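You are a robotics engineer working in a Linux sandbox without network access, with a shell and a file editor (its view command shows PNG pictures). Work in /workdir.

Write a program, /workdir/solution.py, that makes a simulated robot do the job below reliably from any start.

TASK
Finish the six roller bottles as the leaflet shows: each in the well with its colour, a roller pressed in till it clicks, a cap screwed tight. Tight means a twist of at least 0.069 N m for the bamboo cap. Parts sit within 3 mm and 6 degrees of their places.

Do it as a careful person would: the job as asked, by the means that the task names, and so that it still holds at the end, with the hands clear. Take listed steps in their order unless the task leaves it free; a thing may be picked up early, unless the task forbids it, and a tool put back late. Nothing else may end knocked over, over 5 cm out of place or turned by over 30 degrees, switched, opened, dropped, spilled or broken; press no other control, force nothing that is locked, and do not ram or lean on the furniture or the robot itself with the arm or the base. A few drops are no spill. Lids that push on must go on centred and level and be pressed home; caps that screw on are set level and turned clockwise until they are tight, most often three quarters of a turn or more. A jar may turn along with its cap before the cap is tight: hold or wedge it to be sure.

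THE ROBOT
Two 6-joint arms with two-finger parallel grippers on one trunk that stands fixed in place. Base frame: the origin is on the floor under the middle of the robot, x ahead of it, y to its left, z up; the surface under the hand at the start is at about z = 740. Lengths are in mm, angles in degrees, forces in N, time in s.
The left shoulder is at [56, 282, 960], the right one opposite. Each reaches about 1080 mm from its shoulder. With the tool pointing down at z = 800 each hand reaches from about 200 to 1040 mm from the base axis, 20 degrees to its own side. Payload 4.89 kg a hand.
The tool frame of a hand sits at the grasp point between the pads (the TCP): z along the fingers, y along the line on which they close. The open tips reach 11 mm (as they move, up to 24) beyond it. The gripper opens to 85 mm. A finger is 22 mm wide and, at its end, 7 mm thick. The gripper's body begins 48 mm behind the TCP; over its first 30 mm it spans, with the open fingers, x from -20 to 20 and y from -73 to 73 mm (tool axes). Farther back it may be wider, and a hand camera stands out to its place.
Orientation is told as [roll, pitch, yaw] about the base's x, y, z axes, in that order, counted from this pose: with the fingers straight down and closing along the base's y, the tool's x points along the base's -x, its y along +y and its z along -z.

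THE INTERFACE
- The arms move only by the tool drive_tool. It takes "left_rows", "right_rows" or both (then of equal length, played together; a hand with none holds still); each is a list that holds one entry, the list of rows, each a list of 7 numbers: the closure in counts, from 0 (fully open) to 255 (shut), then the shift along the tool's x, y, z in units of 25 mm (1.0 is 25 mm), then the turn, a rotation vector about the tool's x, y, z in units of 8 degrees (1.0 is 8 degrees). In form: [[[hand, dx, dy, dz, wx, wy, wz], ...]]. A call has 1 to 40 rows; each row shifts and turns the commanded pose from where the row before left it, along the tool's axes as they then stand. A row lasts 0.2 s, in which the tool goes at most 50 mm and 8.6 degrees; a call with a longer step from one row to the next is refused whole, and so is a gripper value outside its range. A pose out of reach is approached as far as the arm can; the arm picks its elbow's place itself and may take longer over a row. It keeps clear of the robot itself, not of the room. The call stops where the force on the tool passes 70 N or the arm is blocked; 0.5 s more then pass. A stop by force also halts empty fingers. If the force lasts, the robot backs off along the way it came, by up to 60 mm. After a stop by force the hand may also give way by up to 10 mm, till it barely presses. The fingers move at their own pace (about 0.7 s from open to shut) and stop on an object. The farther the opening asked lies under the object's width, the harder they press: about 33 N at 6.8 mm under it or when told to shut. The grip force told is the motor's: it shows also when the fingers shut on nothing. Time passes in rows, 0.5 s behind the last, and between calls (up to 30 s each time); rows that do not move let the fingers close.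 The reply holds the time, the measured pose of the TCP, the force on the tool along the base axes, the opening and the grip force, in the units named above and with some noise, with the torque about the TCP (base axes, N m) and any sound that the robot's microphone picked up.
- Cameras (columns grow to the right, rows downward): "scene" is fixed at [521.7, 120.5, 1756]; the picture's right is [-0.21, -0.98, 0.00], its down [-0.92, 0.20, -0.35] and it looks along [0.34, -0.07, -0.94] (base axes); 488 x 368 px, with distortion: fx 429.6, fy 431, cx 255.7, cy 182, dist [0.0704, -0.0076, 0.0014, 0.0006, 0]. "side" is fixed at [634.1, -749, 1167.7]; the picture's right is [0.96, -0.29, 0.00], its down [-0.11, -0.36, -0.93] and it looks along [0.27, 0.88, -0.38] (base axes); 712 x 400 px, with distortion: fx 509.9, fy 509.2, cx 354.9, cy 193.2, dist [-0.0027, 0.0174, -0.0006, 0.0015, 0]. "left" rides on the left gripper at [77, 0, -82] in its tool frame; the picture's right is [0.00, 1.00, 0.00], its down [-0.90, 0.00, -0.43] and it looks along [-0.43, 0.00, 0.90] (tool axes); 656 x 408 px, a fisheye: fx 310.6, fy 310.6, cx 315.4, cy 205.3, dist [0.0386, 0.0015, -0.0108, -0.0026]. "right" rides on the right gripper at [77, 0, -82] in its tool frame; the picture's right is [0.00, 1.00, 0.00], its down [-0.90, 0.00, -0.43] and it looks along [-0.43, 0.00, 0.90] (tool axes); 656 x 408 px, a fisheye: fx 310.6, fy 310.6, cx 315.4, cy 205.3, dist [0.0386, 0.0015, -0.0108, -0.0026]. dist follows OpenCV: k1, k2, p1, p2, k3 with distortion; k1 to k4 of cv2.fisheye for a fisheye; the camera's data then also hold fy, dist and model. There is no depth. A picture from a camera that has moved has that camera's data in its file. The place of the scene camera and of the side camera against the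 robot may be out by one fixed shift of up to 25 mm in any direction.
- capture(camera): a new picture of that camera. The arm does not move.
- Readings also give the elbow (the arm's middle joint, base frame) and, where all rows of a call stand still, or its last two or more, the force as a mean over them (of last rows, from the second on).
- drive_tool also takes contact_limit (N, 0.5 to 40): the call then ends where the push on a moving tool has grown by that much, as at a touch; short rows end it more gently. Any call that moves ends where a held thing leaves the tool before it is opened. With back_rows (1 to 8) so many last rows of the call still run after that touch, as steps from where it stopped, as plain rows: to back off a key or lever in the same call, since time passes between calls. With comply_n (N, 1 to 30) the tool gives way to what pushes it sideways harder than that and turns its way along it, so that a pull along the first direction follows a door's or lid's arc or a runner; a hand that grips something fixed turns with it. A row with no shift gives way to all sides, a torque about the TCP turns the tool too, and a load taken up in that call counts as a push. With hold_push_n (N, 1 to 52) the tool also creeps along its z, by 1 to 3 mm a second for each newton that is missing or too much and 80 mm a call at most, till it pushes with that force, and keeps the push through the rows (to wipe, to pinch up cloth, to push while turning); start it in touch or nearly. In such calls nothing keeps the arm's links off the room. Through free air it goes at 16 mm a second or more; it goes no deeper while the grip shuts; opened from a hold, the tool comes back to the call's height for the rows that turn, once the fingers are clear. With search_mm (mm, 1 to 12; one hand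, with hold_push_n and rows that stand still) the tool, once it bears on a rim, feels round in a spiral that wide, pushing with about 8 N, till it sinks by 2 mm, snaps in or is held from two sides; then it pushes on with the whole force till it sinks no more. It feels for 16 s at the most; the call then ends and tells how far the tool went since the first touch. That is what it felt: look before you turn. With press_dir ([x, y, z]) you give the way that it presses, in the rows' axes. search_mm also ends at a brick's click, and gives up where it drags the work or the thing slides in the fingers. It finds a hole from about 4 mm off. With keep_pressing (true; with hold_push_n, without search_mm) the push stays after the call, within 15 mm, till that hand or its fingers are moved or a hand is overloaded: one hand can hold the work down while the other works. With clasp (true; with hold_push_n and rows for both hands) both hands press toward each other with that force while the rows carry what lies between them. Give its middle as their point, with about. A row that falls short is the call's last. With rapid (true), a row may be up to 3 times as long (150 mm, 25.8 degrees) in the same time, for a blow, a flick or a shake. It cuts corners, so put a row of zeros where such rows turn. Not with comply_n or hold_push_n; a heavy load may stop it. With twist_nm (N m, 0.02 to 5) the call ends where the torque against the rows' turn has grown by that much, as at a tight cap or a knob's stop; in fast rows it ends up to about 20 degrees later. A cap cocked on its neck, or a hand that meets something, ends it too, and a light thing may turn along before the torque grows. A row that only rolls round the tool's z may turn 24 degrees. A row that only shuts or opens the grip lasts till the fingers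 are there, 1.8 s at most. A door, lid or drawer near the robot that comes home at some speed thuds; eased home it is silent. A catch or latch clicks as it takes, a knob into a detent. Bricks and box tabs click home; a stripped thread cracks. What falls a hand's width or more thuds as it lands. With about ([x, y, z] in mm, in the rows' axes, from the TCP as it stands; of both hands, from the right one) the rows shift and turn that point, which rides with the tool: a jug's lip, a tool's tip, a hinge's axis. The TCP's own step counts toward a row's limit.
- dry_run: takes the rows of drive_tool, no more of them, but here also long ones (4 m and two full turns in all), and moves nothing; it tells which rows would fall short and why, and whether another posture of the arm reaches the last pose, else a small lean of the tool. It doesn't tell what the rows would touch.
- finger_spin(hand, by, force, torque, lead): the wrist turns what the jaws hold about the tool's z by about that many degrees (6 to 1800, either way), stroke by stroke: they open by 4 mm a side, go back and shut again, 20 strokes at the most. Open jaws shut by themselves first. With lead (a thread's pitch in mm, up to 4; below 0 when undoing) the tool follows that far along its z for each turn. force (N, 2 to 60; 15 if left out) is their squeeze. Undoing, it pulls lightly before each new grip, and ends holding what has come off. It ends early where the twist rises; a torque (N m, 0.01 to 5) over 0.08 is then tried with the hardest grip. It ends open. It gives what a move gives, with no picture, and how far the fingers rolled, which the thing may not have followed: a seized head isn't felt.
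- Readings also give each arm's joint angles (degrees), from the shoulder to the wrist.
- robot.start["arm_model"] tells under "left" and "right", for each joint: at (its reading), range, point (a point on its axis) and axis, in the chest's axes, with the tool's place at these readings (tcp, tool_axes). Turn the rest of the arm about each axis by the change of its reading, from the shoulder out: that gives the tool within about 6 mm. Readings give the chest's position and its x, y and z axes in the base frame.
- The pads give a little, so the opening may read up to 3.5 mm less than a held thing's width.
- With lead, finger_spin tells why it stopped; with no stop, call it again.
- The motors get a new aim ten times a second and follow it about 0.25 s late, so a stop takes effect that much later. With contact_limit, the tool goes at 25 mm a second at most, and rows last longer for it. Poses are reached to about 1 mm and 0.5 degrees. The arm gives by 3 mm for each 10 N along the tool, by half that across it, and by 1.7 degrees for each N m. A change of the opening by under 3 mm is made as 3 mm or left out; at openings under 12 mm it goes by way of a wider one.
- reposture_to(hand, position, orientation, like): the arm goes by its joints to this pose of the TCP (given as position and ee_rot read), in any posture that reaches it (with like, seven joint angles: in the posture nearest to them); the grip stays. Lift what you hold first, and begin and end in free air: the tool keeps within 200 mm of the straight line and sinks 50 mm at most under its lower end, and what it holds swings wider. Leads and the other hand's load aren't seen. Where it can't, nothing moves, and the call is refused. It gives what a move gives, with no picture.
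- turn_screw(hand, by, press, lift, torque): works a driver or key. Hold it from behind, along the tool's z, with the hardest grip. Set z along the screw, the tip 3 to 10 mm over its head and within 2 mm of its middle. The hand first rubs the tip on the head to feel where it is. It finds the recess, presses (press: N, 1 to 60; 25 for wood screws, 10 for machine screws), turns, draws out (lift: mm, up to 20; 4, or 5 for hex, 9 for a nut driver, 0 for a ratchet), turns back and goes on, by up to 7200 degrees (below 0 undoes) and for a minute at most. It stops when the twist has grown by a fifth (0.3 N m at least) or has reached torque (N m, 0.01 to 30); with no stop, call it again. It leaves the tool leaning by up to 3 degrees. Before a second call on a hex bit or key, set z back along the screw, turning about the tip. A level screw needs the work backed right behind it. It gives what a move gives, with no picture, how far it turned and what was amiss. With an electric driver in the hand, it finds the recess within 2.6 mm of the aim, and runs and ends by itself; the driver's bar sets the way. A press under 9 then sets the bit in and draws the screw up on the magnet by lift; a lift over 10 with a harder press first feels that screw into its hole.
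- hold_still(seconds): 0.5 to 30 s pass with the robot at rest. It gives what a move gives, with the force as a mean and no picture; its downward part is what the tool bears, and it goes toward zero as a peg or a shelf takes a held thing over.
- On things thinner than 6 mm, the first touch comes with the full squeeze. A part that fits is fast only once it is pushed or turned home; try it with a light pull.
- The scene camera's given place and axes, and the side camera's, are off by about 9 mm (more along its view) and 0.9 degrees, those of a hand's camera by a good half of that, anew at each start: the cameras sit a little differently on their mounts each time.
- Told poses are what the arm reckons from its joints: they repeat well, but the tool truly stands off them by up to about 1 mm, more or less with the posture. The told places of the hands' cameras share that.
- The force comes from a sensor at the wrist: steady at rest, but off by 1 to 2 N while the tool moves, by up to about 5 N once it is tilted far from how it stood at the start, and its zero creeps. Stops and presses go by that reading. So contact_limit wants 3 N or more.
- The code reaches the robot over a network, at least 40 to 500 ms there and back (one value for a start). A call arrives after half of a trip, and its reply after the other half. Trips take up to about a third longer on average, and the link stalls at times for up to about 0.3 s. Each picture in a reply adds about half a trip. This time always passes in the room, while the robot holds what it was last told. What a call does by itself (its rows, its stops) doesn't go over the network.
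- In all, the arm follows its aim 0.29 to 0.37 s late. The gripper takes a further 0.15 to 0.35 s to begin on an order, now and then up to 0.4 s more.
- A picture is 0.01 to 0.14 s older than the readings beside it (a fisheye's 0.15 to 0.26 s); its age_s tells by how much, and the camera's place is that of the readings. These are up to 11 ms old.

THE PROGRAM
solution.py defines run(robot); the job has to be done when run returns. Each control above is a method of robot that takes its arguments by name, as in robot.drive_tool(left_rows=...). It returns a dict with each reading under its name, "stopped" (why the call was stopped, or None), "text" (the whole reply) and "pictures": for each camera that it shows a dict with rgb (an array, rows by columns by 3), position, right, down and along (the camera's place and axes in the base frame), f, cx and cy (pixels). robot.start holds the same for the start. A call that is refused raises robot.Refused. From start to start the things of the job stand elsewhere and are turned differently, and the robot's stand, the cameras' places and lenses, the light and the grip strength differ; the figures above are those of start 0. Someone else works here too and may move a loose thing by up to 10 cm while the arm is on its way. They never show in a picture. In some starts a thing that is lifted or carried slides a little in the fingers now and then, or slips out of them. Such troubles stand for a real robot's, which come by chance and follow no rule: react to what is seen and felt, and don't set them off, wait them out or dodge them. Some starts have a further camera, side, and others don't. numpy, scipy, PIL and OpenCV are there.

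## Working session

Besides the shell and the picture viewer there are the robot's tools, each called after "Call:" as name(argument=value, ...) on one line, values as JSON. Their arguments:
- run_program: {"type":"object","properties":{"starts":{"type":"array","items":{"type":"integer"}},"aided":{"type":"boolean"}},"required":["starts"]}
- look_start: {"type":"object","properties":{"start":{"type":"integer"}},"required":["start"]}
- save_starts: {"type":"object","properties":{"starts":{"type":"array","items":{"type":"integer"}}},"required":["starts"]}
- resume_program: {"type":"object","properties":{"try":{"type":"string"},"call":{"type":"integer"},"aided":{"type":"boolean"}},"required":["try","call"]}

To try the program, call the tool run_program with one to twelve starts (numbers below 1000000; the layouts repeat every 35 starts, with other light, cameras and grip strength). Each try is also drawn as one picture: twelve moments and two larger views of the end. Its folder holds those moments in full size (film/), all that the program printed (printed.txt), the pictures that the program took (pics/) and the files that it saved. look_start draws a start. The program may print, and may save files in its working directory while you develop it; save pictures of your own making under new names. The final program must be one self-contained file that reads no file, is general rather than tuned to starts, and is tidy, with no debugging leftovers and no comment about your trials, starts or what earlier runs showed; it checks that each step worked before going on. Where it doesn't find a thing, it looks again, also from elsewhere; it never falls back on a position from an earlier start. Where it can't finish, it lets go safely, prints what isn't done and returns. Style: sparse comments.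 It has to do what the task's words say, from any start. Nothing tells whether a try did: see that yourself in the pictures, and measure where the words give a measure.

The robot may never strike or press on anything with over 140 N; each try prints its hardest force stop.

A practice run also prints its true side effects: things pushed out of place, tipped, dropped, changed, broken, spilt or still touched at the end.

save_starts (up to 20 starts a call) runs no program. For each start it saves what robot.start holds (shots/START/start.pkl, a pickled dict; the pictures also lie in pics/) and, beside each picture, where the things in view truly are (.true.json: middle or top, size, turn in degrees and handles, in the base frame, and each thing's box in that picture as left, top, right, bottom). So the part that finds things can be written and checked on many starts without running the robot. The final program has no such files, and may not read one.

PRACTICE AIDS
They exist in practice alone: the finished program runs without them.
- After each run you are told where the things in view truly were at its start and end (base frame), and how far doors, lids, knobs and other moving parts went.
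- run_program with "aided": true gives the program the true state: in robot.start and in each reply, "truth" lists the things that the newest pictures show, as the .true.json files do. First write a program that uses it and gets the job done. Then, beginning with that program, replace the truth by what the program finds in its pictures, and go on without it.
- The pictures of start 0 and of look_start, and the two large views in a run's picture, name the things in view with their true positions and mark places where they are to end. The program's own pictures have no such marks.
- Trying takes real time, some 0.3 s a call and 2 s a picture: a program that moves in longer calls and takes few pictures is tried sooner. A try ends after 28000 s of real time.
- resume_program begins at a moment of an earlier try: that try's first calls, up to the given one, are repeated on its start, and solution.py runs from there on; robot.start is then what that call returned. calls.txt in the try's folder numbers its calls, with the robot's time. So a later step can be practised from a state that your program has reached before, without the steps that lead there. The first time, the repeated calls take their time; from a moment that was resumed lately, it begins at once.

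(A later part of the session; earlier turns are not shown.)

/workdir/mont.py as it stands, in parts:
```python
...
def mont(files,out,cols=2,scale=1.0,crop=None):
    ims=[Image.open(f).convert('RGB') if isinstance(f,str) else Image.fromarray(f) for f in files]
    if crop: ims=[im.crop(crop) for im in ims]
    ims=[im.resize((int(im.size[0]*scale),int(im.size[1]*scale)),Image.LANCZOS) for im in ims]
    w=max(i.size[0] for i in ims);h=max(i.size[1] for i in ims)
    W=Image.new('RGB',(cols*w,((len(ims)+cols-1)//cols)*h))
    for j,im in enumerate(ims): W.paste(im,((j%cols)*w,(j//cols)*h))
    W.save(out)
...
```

View /workdir/v/a.png

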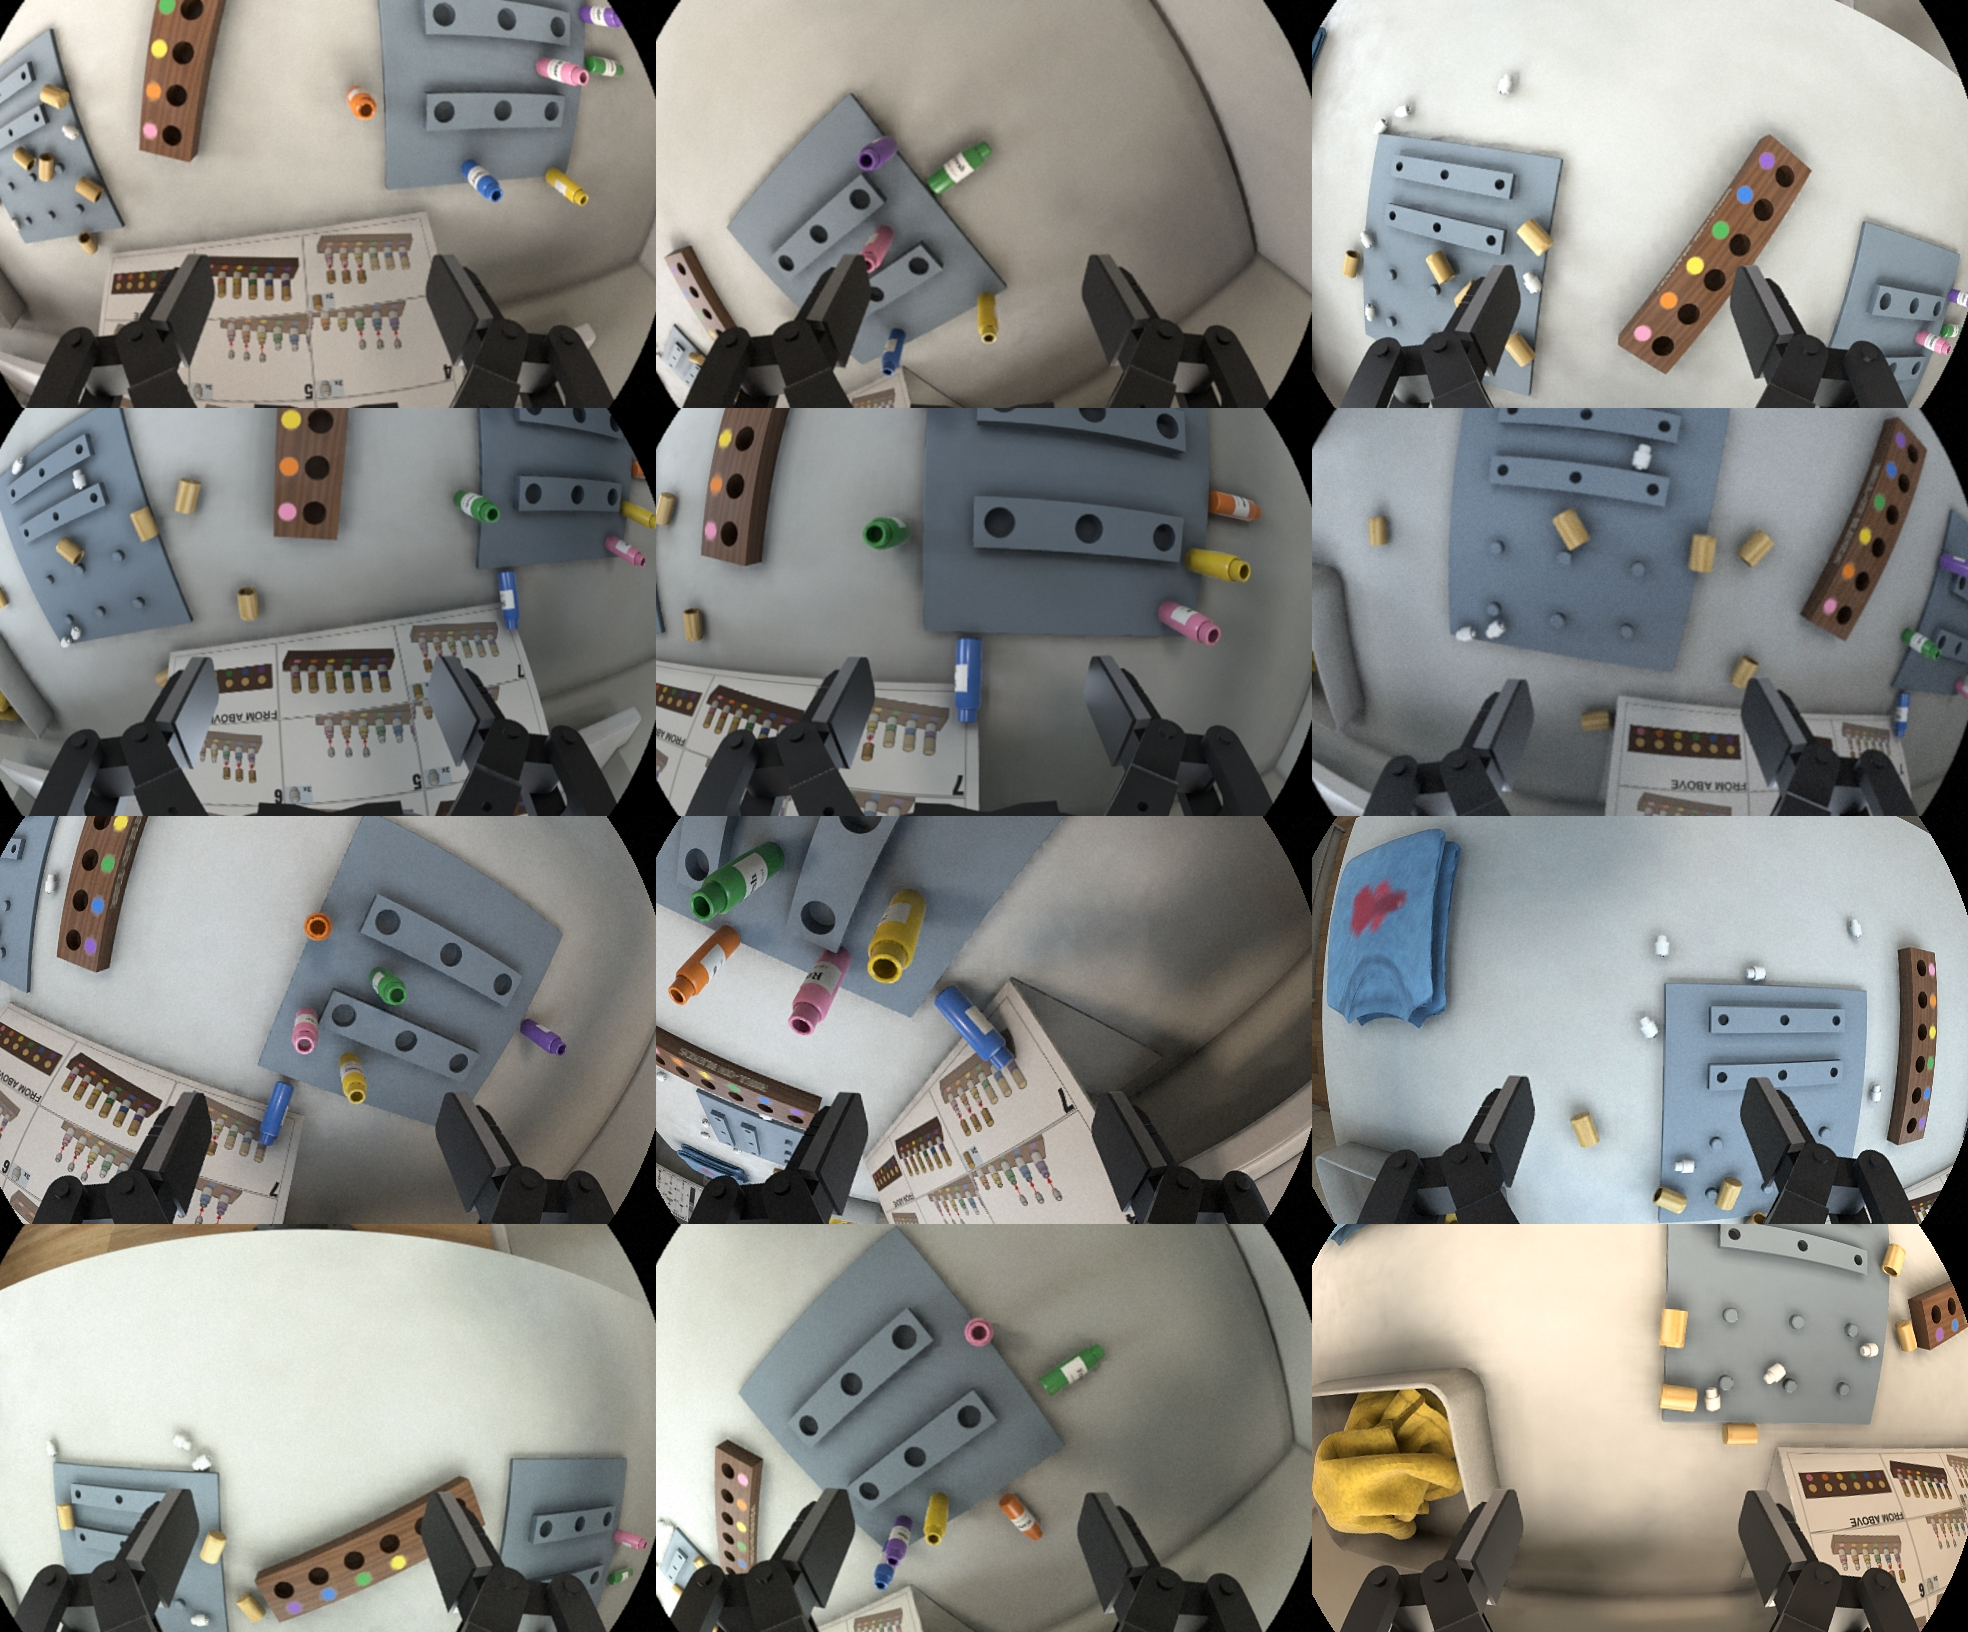

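```bash
cd /workdir && ls && cat src/a_core.py src/b_arm.py src/c_view.py src/collect.py
```

```text
cal0.pkl
mont.py
pics
runs
shots
solution.py
src
start0
t1.py
t2.py
t3.py
t4.py
t5.py
v
"""Finishes six roller bottles: bottles into their wells, rollers pressed in, caps screwed tight.

Lengths are in mm, angles in degrees and forces in N, in the base frame unless said otherwise.
"""
from itertools import product

import cv2
import numpy as np
from scipy import ndimage
from scipy.optimize import least_squares
from scipy.spatial.transform import Rotation

TABLE = 740.0
UP = np.array([0.0, 0.0, 1.0])
TOOL_DOWN = np.diag([-1.0, 1.0, -1.0])
CAMERA_AT = np.array([77.0, 0.0, -82.0])
CAMERA_AXES = np.array([[0, 1, 0], [-0.9026, 0, -0.4305], [-0.4305, 0, 0.9026]]).T
OPEN = 85.5
COLOURS = ("purple", "blue", "green", "yellow", "orange", "pink")
RNG = np.random.default_rng(0)


class Setback(Exception):
    """A step did not work and has to be planned anew."""


# ---------------------------------------------------------------- geometry

def norm(v):
    return np.linalg.norm(v, axis=-1)


def unit(v):
    return v / (norm(v)[..., None] + 1e-12)


def dot(a, b):
    return np.sum(a * b, axis=-1)


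def heading(deg):
    a = np.radians(deg)
    return np.stack([np.cos(a), np.sin(a), 0 * a], -1)


def azimuth(v):
    return np.degrees(np.arctan2(v[..., 1], v[..., 0]))


def wrap(deg):
    return (deg + 180) % 360 - 180


def angle(a, b):
    return np.degrees(np.arccos(np.clip(dot(unit(a), unit(b)), -1, 1)))


def turn(rotvec):
    return Rotation.from_rotvec(np.array(rotvec, float), degrees=True).as_matrix()


def turn_between(R0, R1):
    return Rotation.from_matrix(np.swapaxes(R0, -1, -2) @ R1).as_rotvec(degrees=True)


def align(a, b):
    return turn(unit(np.cross(a, b)) * angle(a, b))


def tool_axes(roll, pitch, yaw):
    return Rotation.from_euler("xyz", [roll, pitch, yaw], degrees=True).as_matrix() @ TOOL_DOWN


def at_height(p, z):
    return np.array([p[0], p[1], z], float)


def grid(*axes):
    return np.stack(np.meshgrid(*axes, indexing="ij"), -1).reshape(-1, len(axes)).astype(float)


def tip(width):
    """How far the finger tips reach beyond the TCP at this opening."""
    return np.sqrt(57.5 ** 2 - (width / 2 - 5.5) ** 2) - 33


class Frame:
    """A place and a turn about the vertical."""

    def __init__(self, origin, yaw):
        self.origin, self.yaw = np.array(origin, float), float(yaw)
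        self.axes = turn(UP * yaw)

    def world(self, local):
        return self.origin + np.asarray(local, float) @ self.axes.T

    def local(self, world):
        return (world - self.origin) @ self.axes


class Linkage:
    """Closed-form kinematics of one arm in its elbow-up posture."""

    UPPER, FORE, OFFSET, WRIST, TOOL = 425.0, 392.0, 134.0, 100.0, 242.0

    def __init__(self, side):
        self.side = side
        self.base = np.array([60.0, 420.0 * side, 960.0])

    def solve(self, p, R):
        """Spare stretch, the wrist's pitch, sway and roll, and the places of its two joints."""
        z = R[..., 2]
        centre = p - self.TOOL * z - self.base
        lean = np.arcsin(np.clip(self.OFFSET / norm(centre[..., :2]), 0, 1))
        out = heading(azimuth(centre) + self.side * np.degrees(lean))
        across = np.cross(UP, out)
        link = unit(np.cross(z, across))
        wrist = centre - self.WRIST * link
        spare = self.UPPER + self.FORE - np.hypot(dot(wrist, out), wrist[..., 2])
        angles = np.degrees(np.stack([
            np.arctan2(link[..., 2], dot(link, out)),
            np.arcsin(np.clip(dot(z, across), -1, 1)),
            np.arctan2(dot(R[..., 1], link), -dot(R[..., 0], link))], -1))
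        forearm = wrist + across * self.side * self.OFFSET
        return spare, angles, self.base + np.stack([centre, wrist, forearm], -2)

    def reaches(self, p, R, margin=4.0):
        spare, angles, _ = self.solve(p, R)
        return (spare > margin) & (spare < 520) & np.all(np.abs(angles) < [72, 60, 167], -1)

    def axes(self, p, angles):
        """The tool's axes at p for a given pitch, sway and roll of the wrist."""
        pitch, sway, roll = np.radians(angles)
        rel = p - self.base
        aside = self.TOOL * np.sin(sway) - self.side * self.OFFSET
        out = heading(azimuth(rel) - np.degrees(np.arcsin(np.clip(aside / norm(rel[:2]), -1, 1))))
        link = out * np.cos(pitch) + UP * np.sin(pitch)
        z = (out * np.sin(pitch) - UP * np.cos(pitch)) * np.cos(sway) + np.cross(UP, out) * np.sin(sway)
        x = -link * np.cos(roll) - np.cross(z, link) * np.sin(roll)
        return np.stack([x, np.cross(z, x), z], -1)


# ---------------------------------------------------------------- arms

class Arm:
    """One arm with its gripper and camera."""

    def __init__(self, robot, name, readings):
        self.robot, self.name, self.readings = robot, name, readings
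        self.side = 1 if name == "left" else -1
        self.links = Linkage(self.side)
        self.mount = np.zeros(6)
        self.opening = OPEN
        self.aim = self.pose()

    def read(self, what):
        return self.readings[f"{self.name}_{what}"]

    def pose(self):
        return np.array(self.read("position"), float), tool_axes(*self.read("ee_rot"))

    def width(self):
        return self.read("grip_width")

    def row(self, shift=(0, 0, 0), spin=(0, 0, 0)):
        closure = round(float(np.clip(255 * (1 - self.opening / OPEN), 0, 255)))
        return [closure] + [float(v) / 25 for v in shift] + [float(v) / 8 for v in spin]

    def drive(self, rows, **options):
        for first in range(0, len(rows), 40):
            try:
                reply = self.robot.drive_tool(**{f"{self.name}_rows": [rows[first:first + 40]]}, **options)
            except self.robot.Refused as refusal:
                raise Setback(f"a move was refused: {refusal}")
            self.readings.update(reply)
            self.aim = self.pose()
            if reply["stopped"]:
                break
        return reply

    def path(self, start, stops, step=50.0, swing=18.0):
        """Poses along straight lines through the stops, the wrist kept within its range."""
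        poses = [start]
        for p1, R1 in stops:
            p0, R0 = poses[-1]
            a0, a1 = self.links.solve(p0, R0)[1], self.links.solve(p1, R1)[1]
            spin = turn_between(R0, R1)
            direct = norm(spin) < 15 and abs(a1[2] - a0[2]) < 120
            sweep = norm(spin) if direct else max(norm(spin), norm(a1 - a0))
            count = int(max(1, np.ceil(np.hypot(norm(p1 - p0) / step, sweep / swing))))
            for t in np.arange(1, count + 1) / count:
                p = p0 + t * (p1 - p0)
                poses.append((p, R0 @ turn(t * spin) if direct else self.links.axes(p, a0 + t * (a1 - a0))))
        return poses

    def follow(self, stops, step=50.0, swing=18.0, settle=2, **options):
        poses = self.path(self.aim, stops, step, swing)
        steps = [(R0.T @ (p1 - p0), turn_between(R0, R1)) for (p0, R0), (p1, R1) in zip(poses, poses[1:])]
        if any(norm(shift) > 49 or norm(spin) > 8.5 for shift, spin in steps):
            options["rapid"] = True
        reply = self.drive([self.row(*s) for s in steps] + [self.row()] * settle, **options)
        (p, R), (want_p, want_R) = self.pose(), poses[-1]
        off = turn_between(want_R, R)
        if not reply["stopped"] and norm(p - want_p) < 1.5 and norm(off) < 1:
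            self.aim = want_p + 0.4 * (p - want_p), want_R @ turn(0.4 * off)
        return reply

    def go(self, *stops, **options):
        """Moves through free air and checks that the last stop is reached."""
        p, R = stops[-1]
        for _ in range(2):
            reply = self.follow(stops, **options)
            if reply["stopped"]:
                raise Setback(f"the {self.name} arm was stopped: {reply['stopped']}")
            if norm(self.pose()[0] - p) < 2 and norm(turn_between(self.pose()[1], R)) < 1.5:
                return
            stops = stops[-1:]
        raise Setback(f"the {self.name} arm fell short")

    def feel(self, p, limit=4.0, step=4.0):
        """Moves straight to p, stopping at a touch; tells how much of the way is left."""
        way = unit(p - self.aim[0])
        self.follow([(p, self.aim[1])], step=step, settle=0, contact_limit=limit)
        return float((p - self.pose()[0]) @ way)

    def grip(self, opening):
        self.opening, aim = opening, self.aim
        self.drive([self.row()])
        if norm(self.aim[0] - aim[0]) < 1.5:
            self.aim = aim
        return self.width()

    def picture(self):
        return View(self.robot.capture(camera=self.name)["pictures"][self.name], self)


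class View:
    def __init__(self, picture, arm):
        self.picture = picture
import pickle, time
LOG = []
def shot(arm, tag):
    r = arm.robot.capture(camera=arm.name); pic = dict(r['pictures'][arm.name])
    pic['rgb'] = cv2.imencode('.png', pic['rgb'])[1]
    LOG.append(dict(tag=tag, arm=arm.name, pose=arm.pose(), width=arm.width(), pic=pic, truth=r.get('truth')))
def vpose(arm, T, yaw, pitch, dist):
    for k in range(30):
        R = tool_axes(0, pitch, yaw)
        p = np.array(T, float) - dist * R @ CAMERA_AXES[:, 2] - R @ CAMERA_AT - k * 10 * unit(np.array(T) * [1, 1, 0] - arm.links.base * [1, 1, 0])
        if arm.links.reaches(p, R): return p, R
def see(arm, T, yaw, pitch, dist, tag, zmin=850):
    q = vpose(arm, T, yaw, pitch, dist)
    if q is None: print('no view', tag); return
    q[0][2] = max(q[0][2], zmin); q[0][0] = min(q[0][0], 950)
    try: arm.go(q, step=70)
    except Setback as e: print(e)
    shot(arm, tag)
def run(robot):
    t0 = time.time()
    rd = dict(robot.start); L, Rr = Arm(robot, 'left', rd), Arm(robot, 'right', rd)
    tr = robot.start['truth']; b = np.array(tr[0]['centre']) + [0, 0, 12]
    Rr.go((np.array([480., -450, 1050]), TOOL_DOWN))
    see(L, [800, 80, 750], -20, 15, 380, 'find')
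    for yaw, pitch, d, o in ((-110, 5, 200, 0), (-20, -25, 220, 0), (70, 5, 200, 0), (130, 25, 280, -60)):
        see(L, b + [o, 0, 0], yaw, pitch, d, 'cal')
    see(L, [640, 50, 750], 0, 25, 320, 'front')
    see(L, [950, 100, 750], -10, -5, 330, 'leaflet')
    see(L, [860, 300, 750], 20, 5, 300, 'survey')
    see(L, [860, 450, 750], -40, 5, 300, 'survey')
    bt = sorted([t for t in tr if 'roller bottle' in t['name']], key=lambda t: -(t['tilt'] % 90 * 3 + t['tilt']))[:2]
    for t in bt:
        see(L, t['centre'], 0, 10, 220, 'top'); see(L, t['centre'], -60, -20, 220, 'oblique')
    L.go((np.array([480., 450, 1050]), TOOL_DOWN))
    see(Rr, b + [-60, -40, 0], 30, 10, 350, 'cal')
    for yaw, pitch, d, o in ((-60, 5, 200, 0), (30, -25, 220, 0), (120, 5, 200, 0)):
        see(Rr, b + [o, 0, 0], yaw, pitch, d, 'cal')
    see(Rr, [720, -80, 750], 10, 25, 290, 'survey')
    see(Rr, [950, -80, 750], 10, 5, 290, 'survey')
    see(Rr, [950, -320, 750], 0, 5, 290, 'survey')
    see(Rr, [720, -320, 750], 0, 25, 290, 'survey')
    for t in [t for t in tr if 'bottle' not in t['name']][:8]:
        see(Rr, t['centre'], 15, 15, 190, 'top', 810); see(Rr, t['centre'], RNG.choice([-50, 80]), -20, 190, 'oblique', 810)
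    pickle.dump(LOG, open('log.pkl', 'wb'))
    print('real', time.time() - t0, t0)
```

```bash
cd /workdir && cat t1.py mont.py; ls runs; ls shots/0 shots/0/pics; cat shots/0/pics/*scene.true.json | head -80
```

```text
import pickle,numpy as np,cv2
from scipy.spatial.transform import Rotation as Rot
from scipy.optimize import least_squares
from scipy import ndimage as ndi
class View:
    def __init__(s,pic,c=np.zeros(6)):
        s.pic=pic; s.rgb=pic['rgb']
        A=np.array([pic['right'],pic['down'],pic['along']]).T
        u,_,vt=np.linalg.svd(A);A=u@vt
        s.p=np.array(pic['position'])+A@c[:3]; s.A=A@Rot.from_rotvec(np.radians(c[3:6])).as_matrix()
        s.f=np.array([pic['f'],pic['fy']]); s.c=np.array([pic['cx'],pic['cy']]); s.k=pic['dist']
        if len(c)>6: s.f=s.f*(1+c[6]/100); s.c=s.c+c[7:9]
    def proj(s,P):
        q=(np.asarray(P,float)-s.p)@s.A
        r=np.hypot(q[...,0],q[...,1])+1e-9; t=np.arctan2(r,q[...,2]); k=s.k
        d=t*(1+t*t*(k[0]+t*t*(k[1]+t*t*(k[2]+t*t*k[3]))))
        return q[...,:2]*(d/r)[...,None]*s.f+s.c
    def warp(s,o,ex,ey,xs,ys):
        P=np.asarray(o)+xs[None,:,None]*np.asarray(ex)+ys[:,None,None]*np.asarray(ey)
        m=s.proj(P).astype(np.float32)
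        return cv2.remap(s.rgb,m[...,0],m[...,1],cv2.INTER_CUBIC)
    def sample(s,P):
        m=s.proj(P)
        return np.stack([ndi.map_coordinates(s.rgb[...,i].astype(float),[m[...,1],m[...,0]],order=1) for i in range(3)],-1)
def frame(b):
    a=np.radians(b[3]); return np.array(b[:3]),np.array([np.cos(a),np.sin(a),0]),np.array([-np.sin(a),np.cos(a),0])
def circle(v,c,r0,span):
    for it in range(3):
        an=np.linspace(0,2*np.pi,48,endpoint=False); d=np.stack([np.cos(an),np.sin(an),0*an],1)
        rs=np.arange(max(1,r0-span),r0+span,0.1)
        I=v.sample(c+d[:,None]*rs[None,:,None])
        g=np.linalg.norm(ndi.gaussian_filter1d(I,4,axis=1,order=1),axis=2)
        r=rs[g.argmax(1)]
        pts=d[:,:2]*r[:,None]
        f=least_squares(lambda q:np.linalg.norm(pts-q[:2],axis=1)-q[2],[0,0,r0],loss='cauchy',f_scale=0.3)
        c=c+[*f.x[:2],0]; span=max(2,span/2)
    return c,f.x[2],np.mean(abs(f.fun)<0.4)
if __name__=='__main__':
    S=pickle.load(open('runs/005_start0/shots.pkl','rb'))
    out={}
    for h,idx in (('left',range(6)),('right',(15,16,17))):
        b=np.array([855,126,764,-19.]); c=np.zeros(6); g=np.array([40,-16,8.])
        for it in range(3):
            obs=[]
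            for i in idx:
                v=View(S[i]['pictures'][h],c); o,ex,ey=frame(b)
                for k in range(6):
                    for j,r0 in ((1,8),(2,10.5)):
                        P=o+ex*(k-2.5)*g[0]+ey*g[j]
                        cc,r,q=circle(v,P,r0,6 if it==0 else 2.5)
                        if q>0.8: obs.append((i,k,j,v.proj(cc),r))
            def res(x):
                o,ex,ey=frame(x[:4]); g=x[4:7]; V={i:View(S[i]['pictures'][h],x[7:]) for i in idx}
                return np.concatenate([V[i].proj(o+ex*(k-2.5)*g[0]+ey*g[j])-px for i,k,j,px,r in obs])
            f=least_squares(res,np.r_[b,g,c],loss='soft_l1',f_scale=0.5); b,g,c=f.x[:4],f.x[4:7],f.x[7:]
        print(h,len(obs),b.round(2),g.round(2),c.round(2),'rms',f.fun.std(),[np.median([o[4] for o in obs if o[2]==j]) for j in (1,2)])
        for i in idx: print(i,np.mean([r for r,o in zip(f.fun.reshape(-1,2),obs) if o[0]==i],0).round(2))
        f=least_squares(res,np.r_[b,g,c,0,0,0]); print(f.x.round(2),f.fun.std())
        out[h]=c
    pickle.dump(out,open('cal0.pkl','wb'))
    R0=np.diag([-1.,1,-1])
    for i in (0,3,7,15,20):
        h=list(S[i]['pictures'])[0]; v=View(S[i]['pictures'][h]); R=Rot.from_euler('xyz',S[i][h+'_ee_rot'],degrees=True).as_matrix()@R0
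        print(h,(R.T@(v.p-S[i][h+'_position'])).round(2),(R.T@v.A).round(4).tolist())
import sys
from PIL import Image
def mont(files,out,cols=2,scale=1.0,crop=None):
    ims=[Image.open(f).convert('RGB') if isinstance(f,str) else Image.fromarray(f) for f in files]
    if crop: ims=[im.crop(crop) for im in ims]
    ims=[im.resize((int(im.size[0]*scale),int(im.size[1]*scale)),Image.LANCZOS) for im in ims]
    w=max(i.size[0] for i in ims);h=max(i.size[1] for i in ims)
    W=Image.new('RGB',(cols*w,((len(ims)+cols-1)//cols)*h))
    for j,im in enumerate(ims): W.paste(im,((j%cols)*w,(j//cols)*h))
    W.save(out)
if __name__=='__main__':
    mont(sys.argv[4:],sys.argv[1],int(sys.argv[2]),float(sys.argv[3]))
003_start0
004_start0
005_start0
006_start0
007_start0
008_start0
009_start0
010_start12
010_start27
010_start5
011_start13
011_start16
011_start17
011_start22
011_start26
011_start29
011_start34
011_start6
shots/0:
pics
start.pkl

shots/0/pics:
000_left.json
000_left.png
000_left.true.json
000_right.json
000_right.png
000_right.true.json
000_scene.json
000_scene.png
000_scene.true.json
000_side.json
000_side.png
000_side.true.json
{"time_s": 0.0, "things": [{"name": "bottle block", "centre": [855.0, 126.0, 752.0], "size": [248.0, 58.0, 24.0], "yaw": -19.0, "tilt": 0, "foot_top_z": [740.0, 764.0], "box": [198, 154, 237, 255]}, {"name": "purple roller bottle", "centre": [885.0, 331.0, 780.0], "size": [20.0, 20.0, 64.0], "yaw": 93.0, "tilt": 0, "foot_top_z": [748.0, 812.0], "box": [124, 198, 138, 212]}, {"name": "blue roller bottle", "centre": [983.0, 301.0, 780.0], "size": [20.0, 20.0, 64.0], "yaw": 77.0, "tilt": 0, "foot_top_z": [748.0, 812.0], "box": [132, 157, 146, 173]}, {"name": "green roller bottle", "centre": [987.0, 493.0, 780.0], "size": [20.0, 20.0, 64.0], "yaw":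 -130.0, "tilt": 0, "foot_top_z": [748.0, 812.0], "box": [50, 171, 68, 187]}, {"name": "yellow roller bottle", "centre": [873.0, 258.0, 772.0], "size": [20.0, 20.0, 64.0], "yaw": -92.0, "tilt": 0, "foot_top_z": [740.0, 804.0], "box": [158, 197, 169, 212]}, {"name": "orange roller bottle", "centre": [969.0, 409.0, 780.0], "size": [20.0, 20.0, 64.0], "yaw": 159.0, "tilt": 0, "foot_top_z": [748.0, 812.0], "box": [87, 171, 104, 187]}, {"name": "pink roller bottle", "centre": [924.0, 283.0, 780.0], "size": [20.0, 20.0, 64.0], "yaw": 11.0, "tilt": 0, "foot_top_z": [748.0, 812.0], "box": [143, 178, 156, 194]}, {"name": "steel roller", "centre": [664.0, -104.0, 747.0], "size": [14.0, 14.0, 22.0], "yaw": -166.0, "tilt": 94, "foot_top_z": [736.0, 757.0], "box": [326, 256, 334, 264]}, {"name": "bamboo cap", "centre": [864.0, -156.0, 758.0], "size": [21.0, 21.0, 30.0], "yaw": 7.0, "tilt": 90, "foot_top_z": [744.0, 773.0], "box": [322, 170, 336, 182]}, {"name": "steel roller", "centre": [694.0, -222.0, 747.0], "size": [14.0, 14.0, 22.0], "yaw": 106.0, "tilt": 94, "foot_top_z": [738.0, 756.0], "box": [370, 233, 378, 242]}, {"name": "bamboo cap", "centre": [812.0, -110.0, 758.0], "size": [21.0, 21.0, 30.0], "yaw": -1.0, "tilt": 90, "foot_top_z": [746.0, 771.0], "box": [310, 194, 324, 205]}, {"name": "steel roller", "centre": [806.0, -35.0, 747.0], "size": [14.0, 14.0, 22.0], "yaw": 66.0, "tilt": 94, "foot_top_z": [738.0, 756.0], "box": [284, 204, 291, 214]}, {"name": "bamboo cap", "centre": [937.0, -329.0, 750.0], "size": [21.0, 21.0, 30.0], "yaw": -96.0, "tilt": 90, "foot_top_z": [736.0, 765.0], "box": [381, 132, 391, 146]}, {"name": "steel roller", "centre": [1070.0, -187.0, 747.0], "size": [14.0, 14.0, 22.0], "yaw": -159.0, "tilt": 94, "foot_top_z": [736.0, 757.0], "box": [316, 103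, 323, 109]}, {"name": "bamboo cap", "centre": [981.0, -243.0, 758.0], "size": [21.0, 21.0, 30.0], "yaw": 114.0, "tilt": 90, "foot_top_z": [747.0, 770.0], "box": [343, 122, 356, 135]}, {"name": "steel roller", "centre": [872.0, -229.0, 755.0], "size": [14.0, 14.0, 22.0], "yaw": 84.0, "tilt": 94, "foot_top_z": [746.0, 764.0], "box": [353, 164, 360, 173]}]}
```

```bash
cd /workdir && cat > ds.py <<'E'
import pickle,glob,cv2,numpy as np
def load(s):
    f=glob.glob(f'runs/01[01]_start{s}/log.pkl')[0]
    L=pickle.load(open(f,'rb'))
    for e in L: e['pic']['rgb']=cv2.imdecode(e['pic']['rgb'],1)
    return L
STARTS=[5,12,27,6,13,16,17,22,26,29,34]
E
python -c "
from ds import *
from mont import mont
L=load(5)
print([(i,e['tag']) for i,e in enumerate(L)])
print({k:v for k,v in L[0]['pic'].items() if k!='rgb'})
mont([L[i]['pic']['rgb'] for i in (0,1,5,6,7,8,17,18,19)],'v/a.png',3,0.9)
"
```

```text
[(0, 'find'), (1, 'cal'), (2, 'cal'), (3, 'cal'), (4, 'cal'), (5, 'front'), (6, 'leaflet'), (7, 'survey'), (8, 'survey'), (9, 'top'), (10, 'oblique'), (11, 'top'), (12, 'oblique'), (13, 'cal'), (14, 'cal'), (15, 'cal'), (16, 'cal'), (17, 'survey'), (18, 'survey'), (19, 'survey'), (20, 'survey'), (21, 'top'), (22, 'oblique'), (23, 'top'), (24, 'oblique'), (25, 'top'), (26, 'oblique'), (27, 'top'), (28, 'oblique'), (29, 'top'), (30, 'oblique'), (31, 'top'), (32, 'oblique'), (33, 'top'), (34, 'oblique'), (35, 'top'), (36, 'oblique')]
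{'position': array([ 725.2,  106.2, 1122.2]), 'right': array([0.3378, 0.9412, 0.0027]), 'down': array([ 0.9256, -0.3328,  0.1802]), 'along': array([ 0.1705, -0.0584, -0.9837]), 'f': 310.6, 'cx': 315.4, 'cy': 205.3, 'fy': 310.6, 'dist': array([ 0.0386,  0.0015, -0.0108, -0.0026]), 'model': 'fisheye', 'age_s': 0.186}
```

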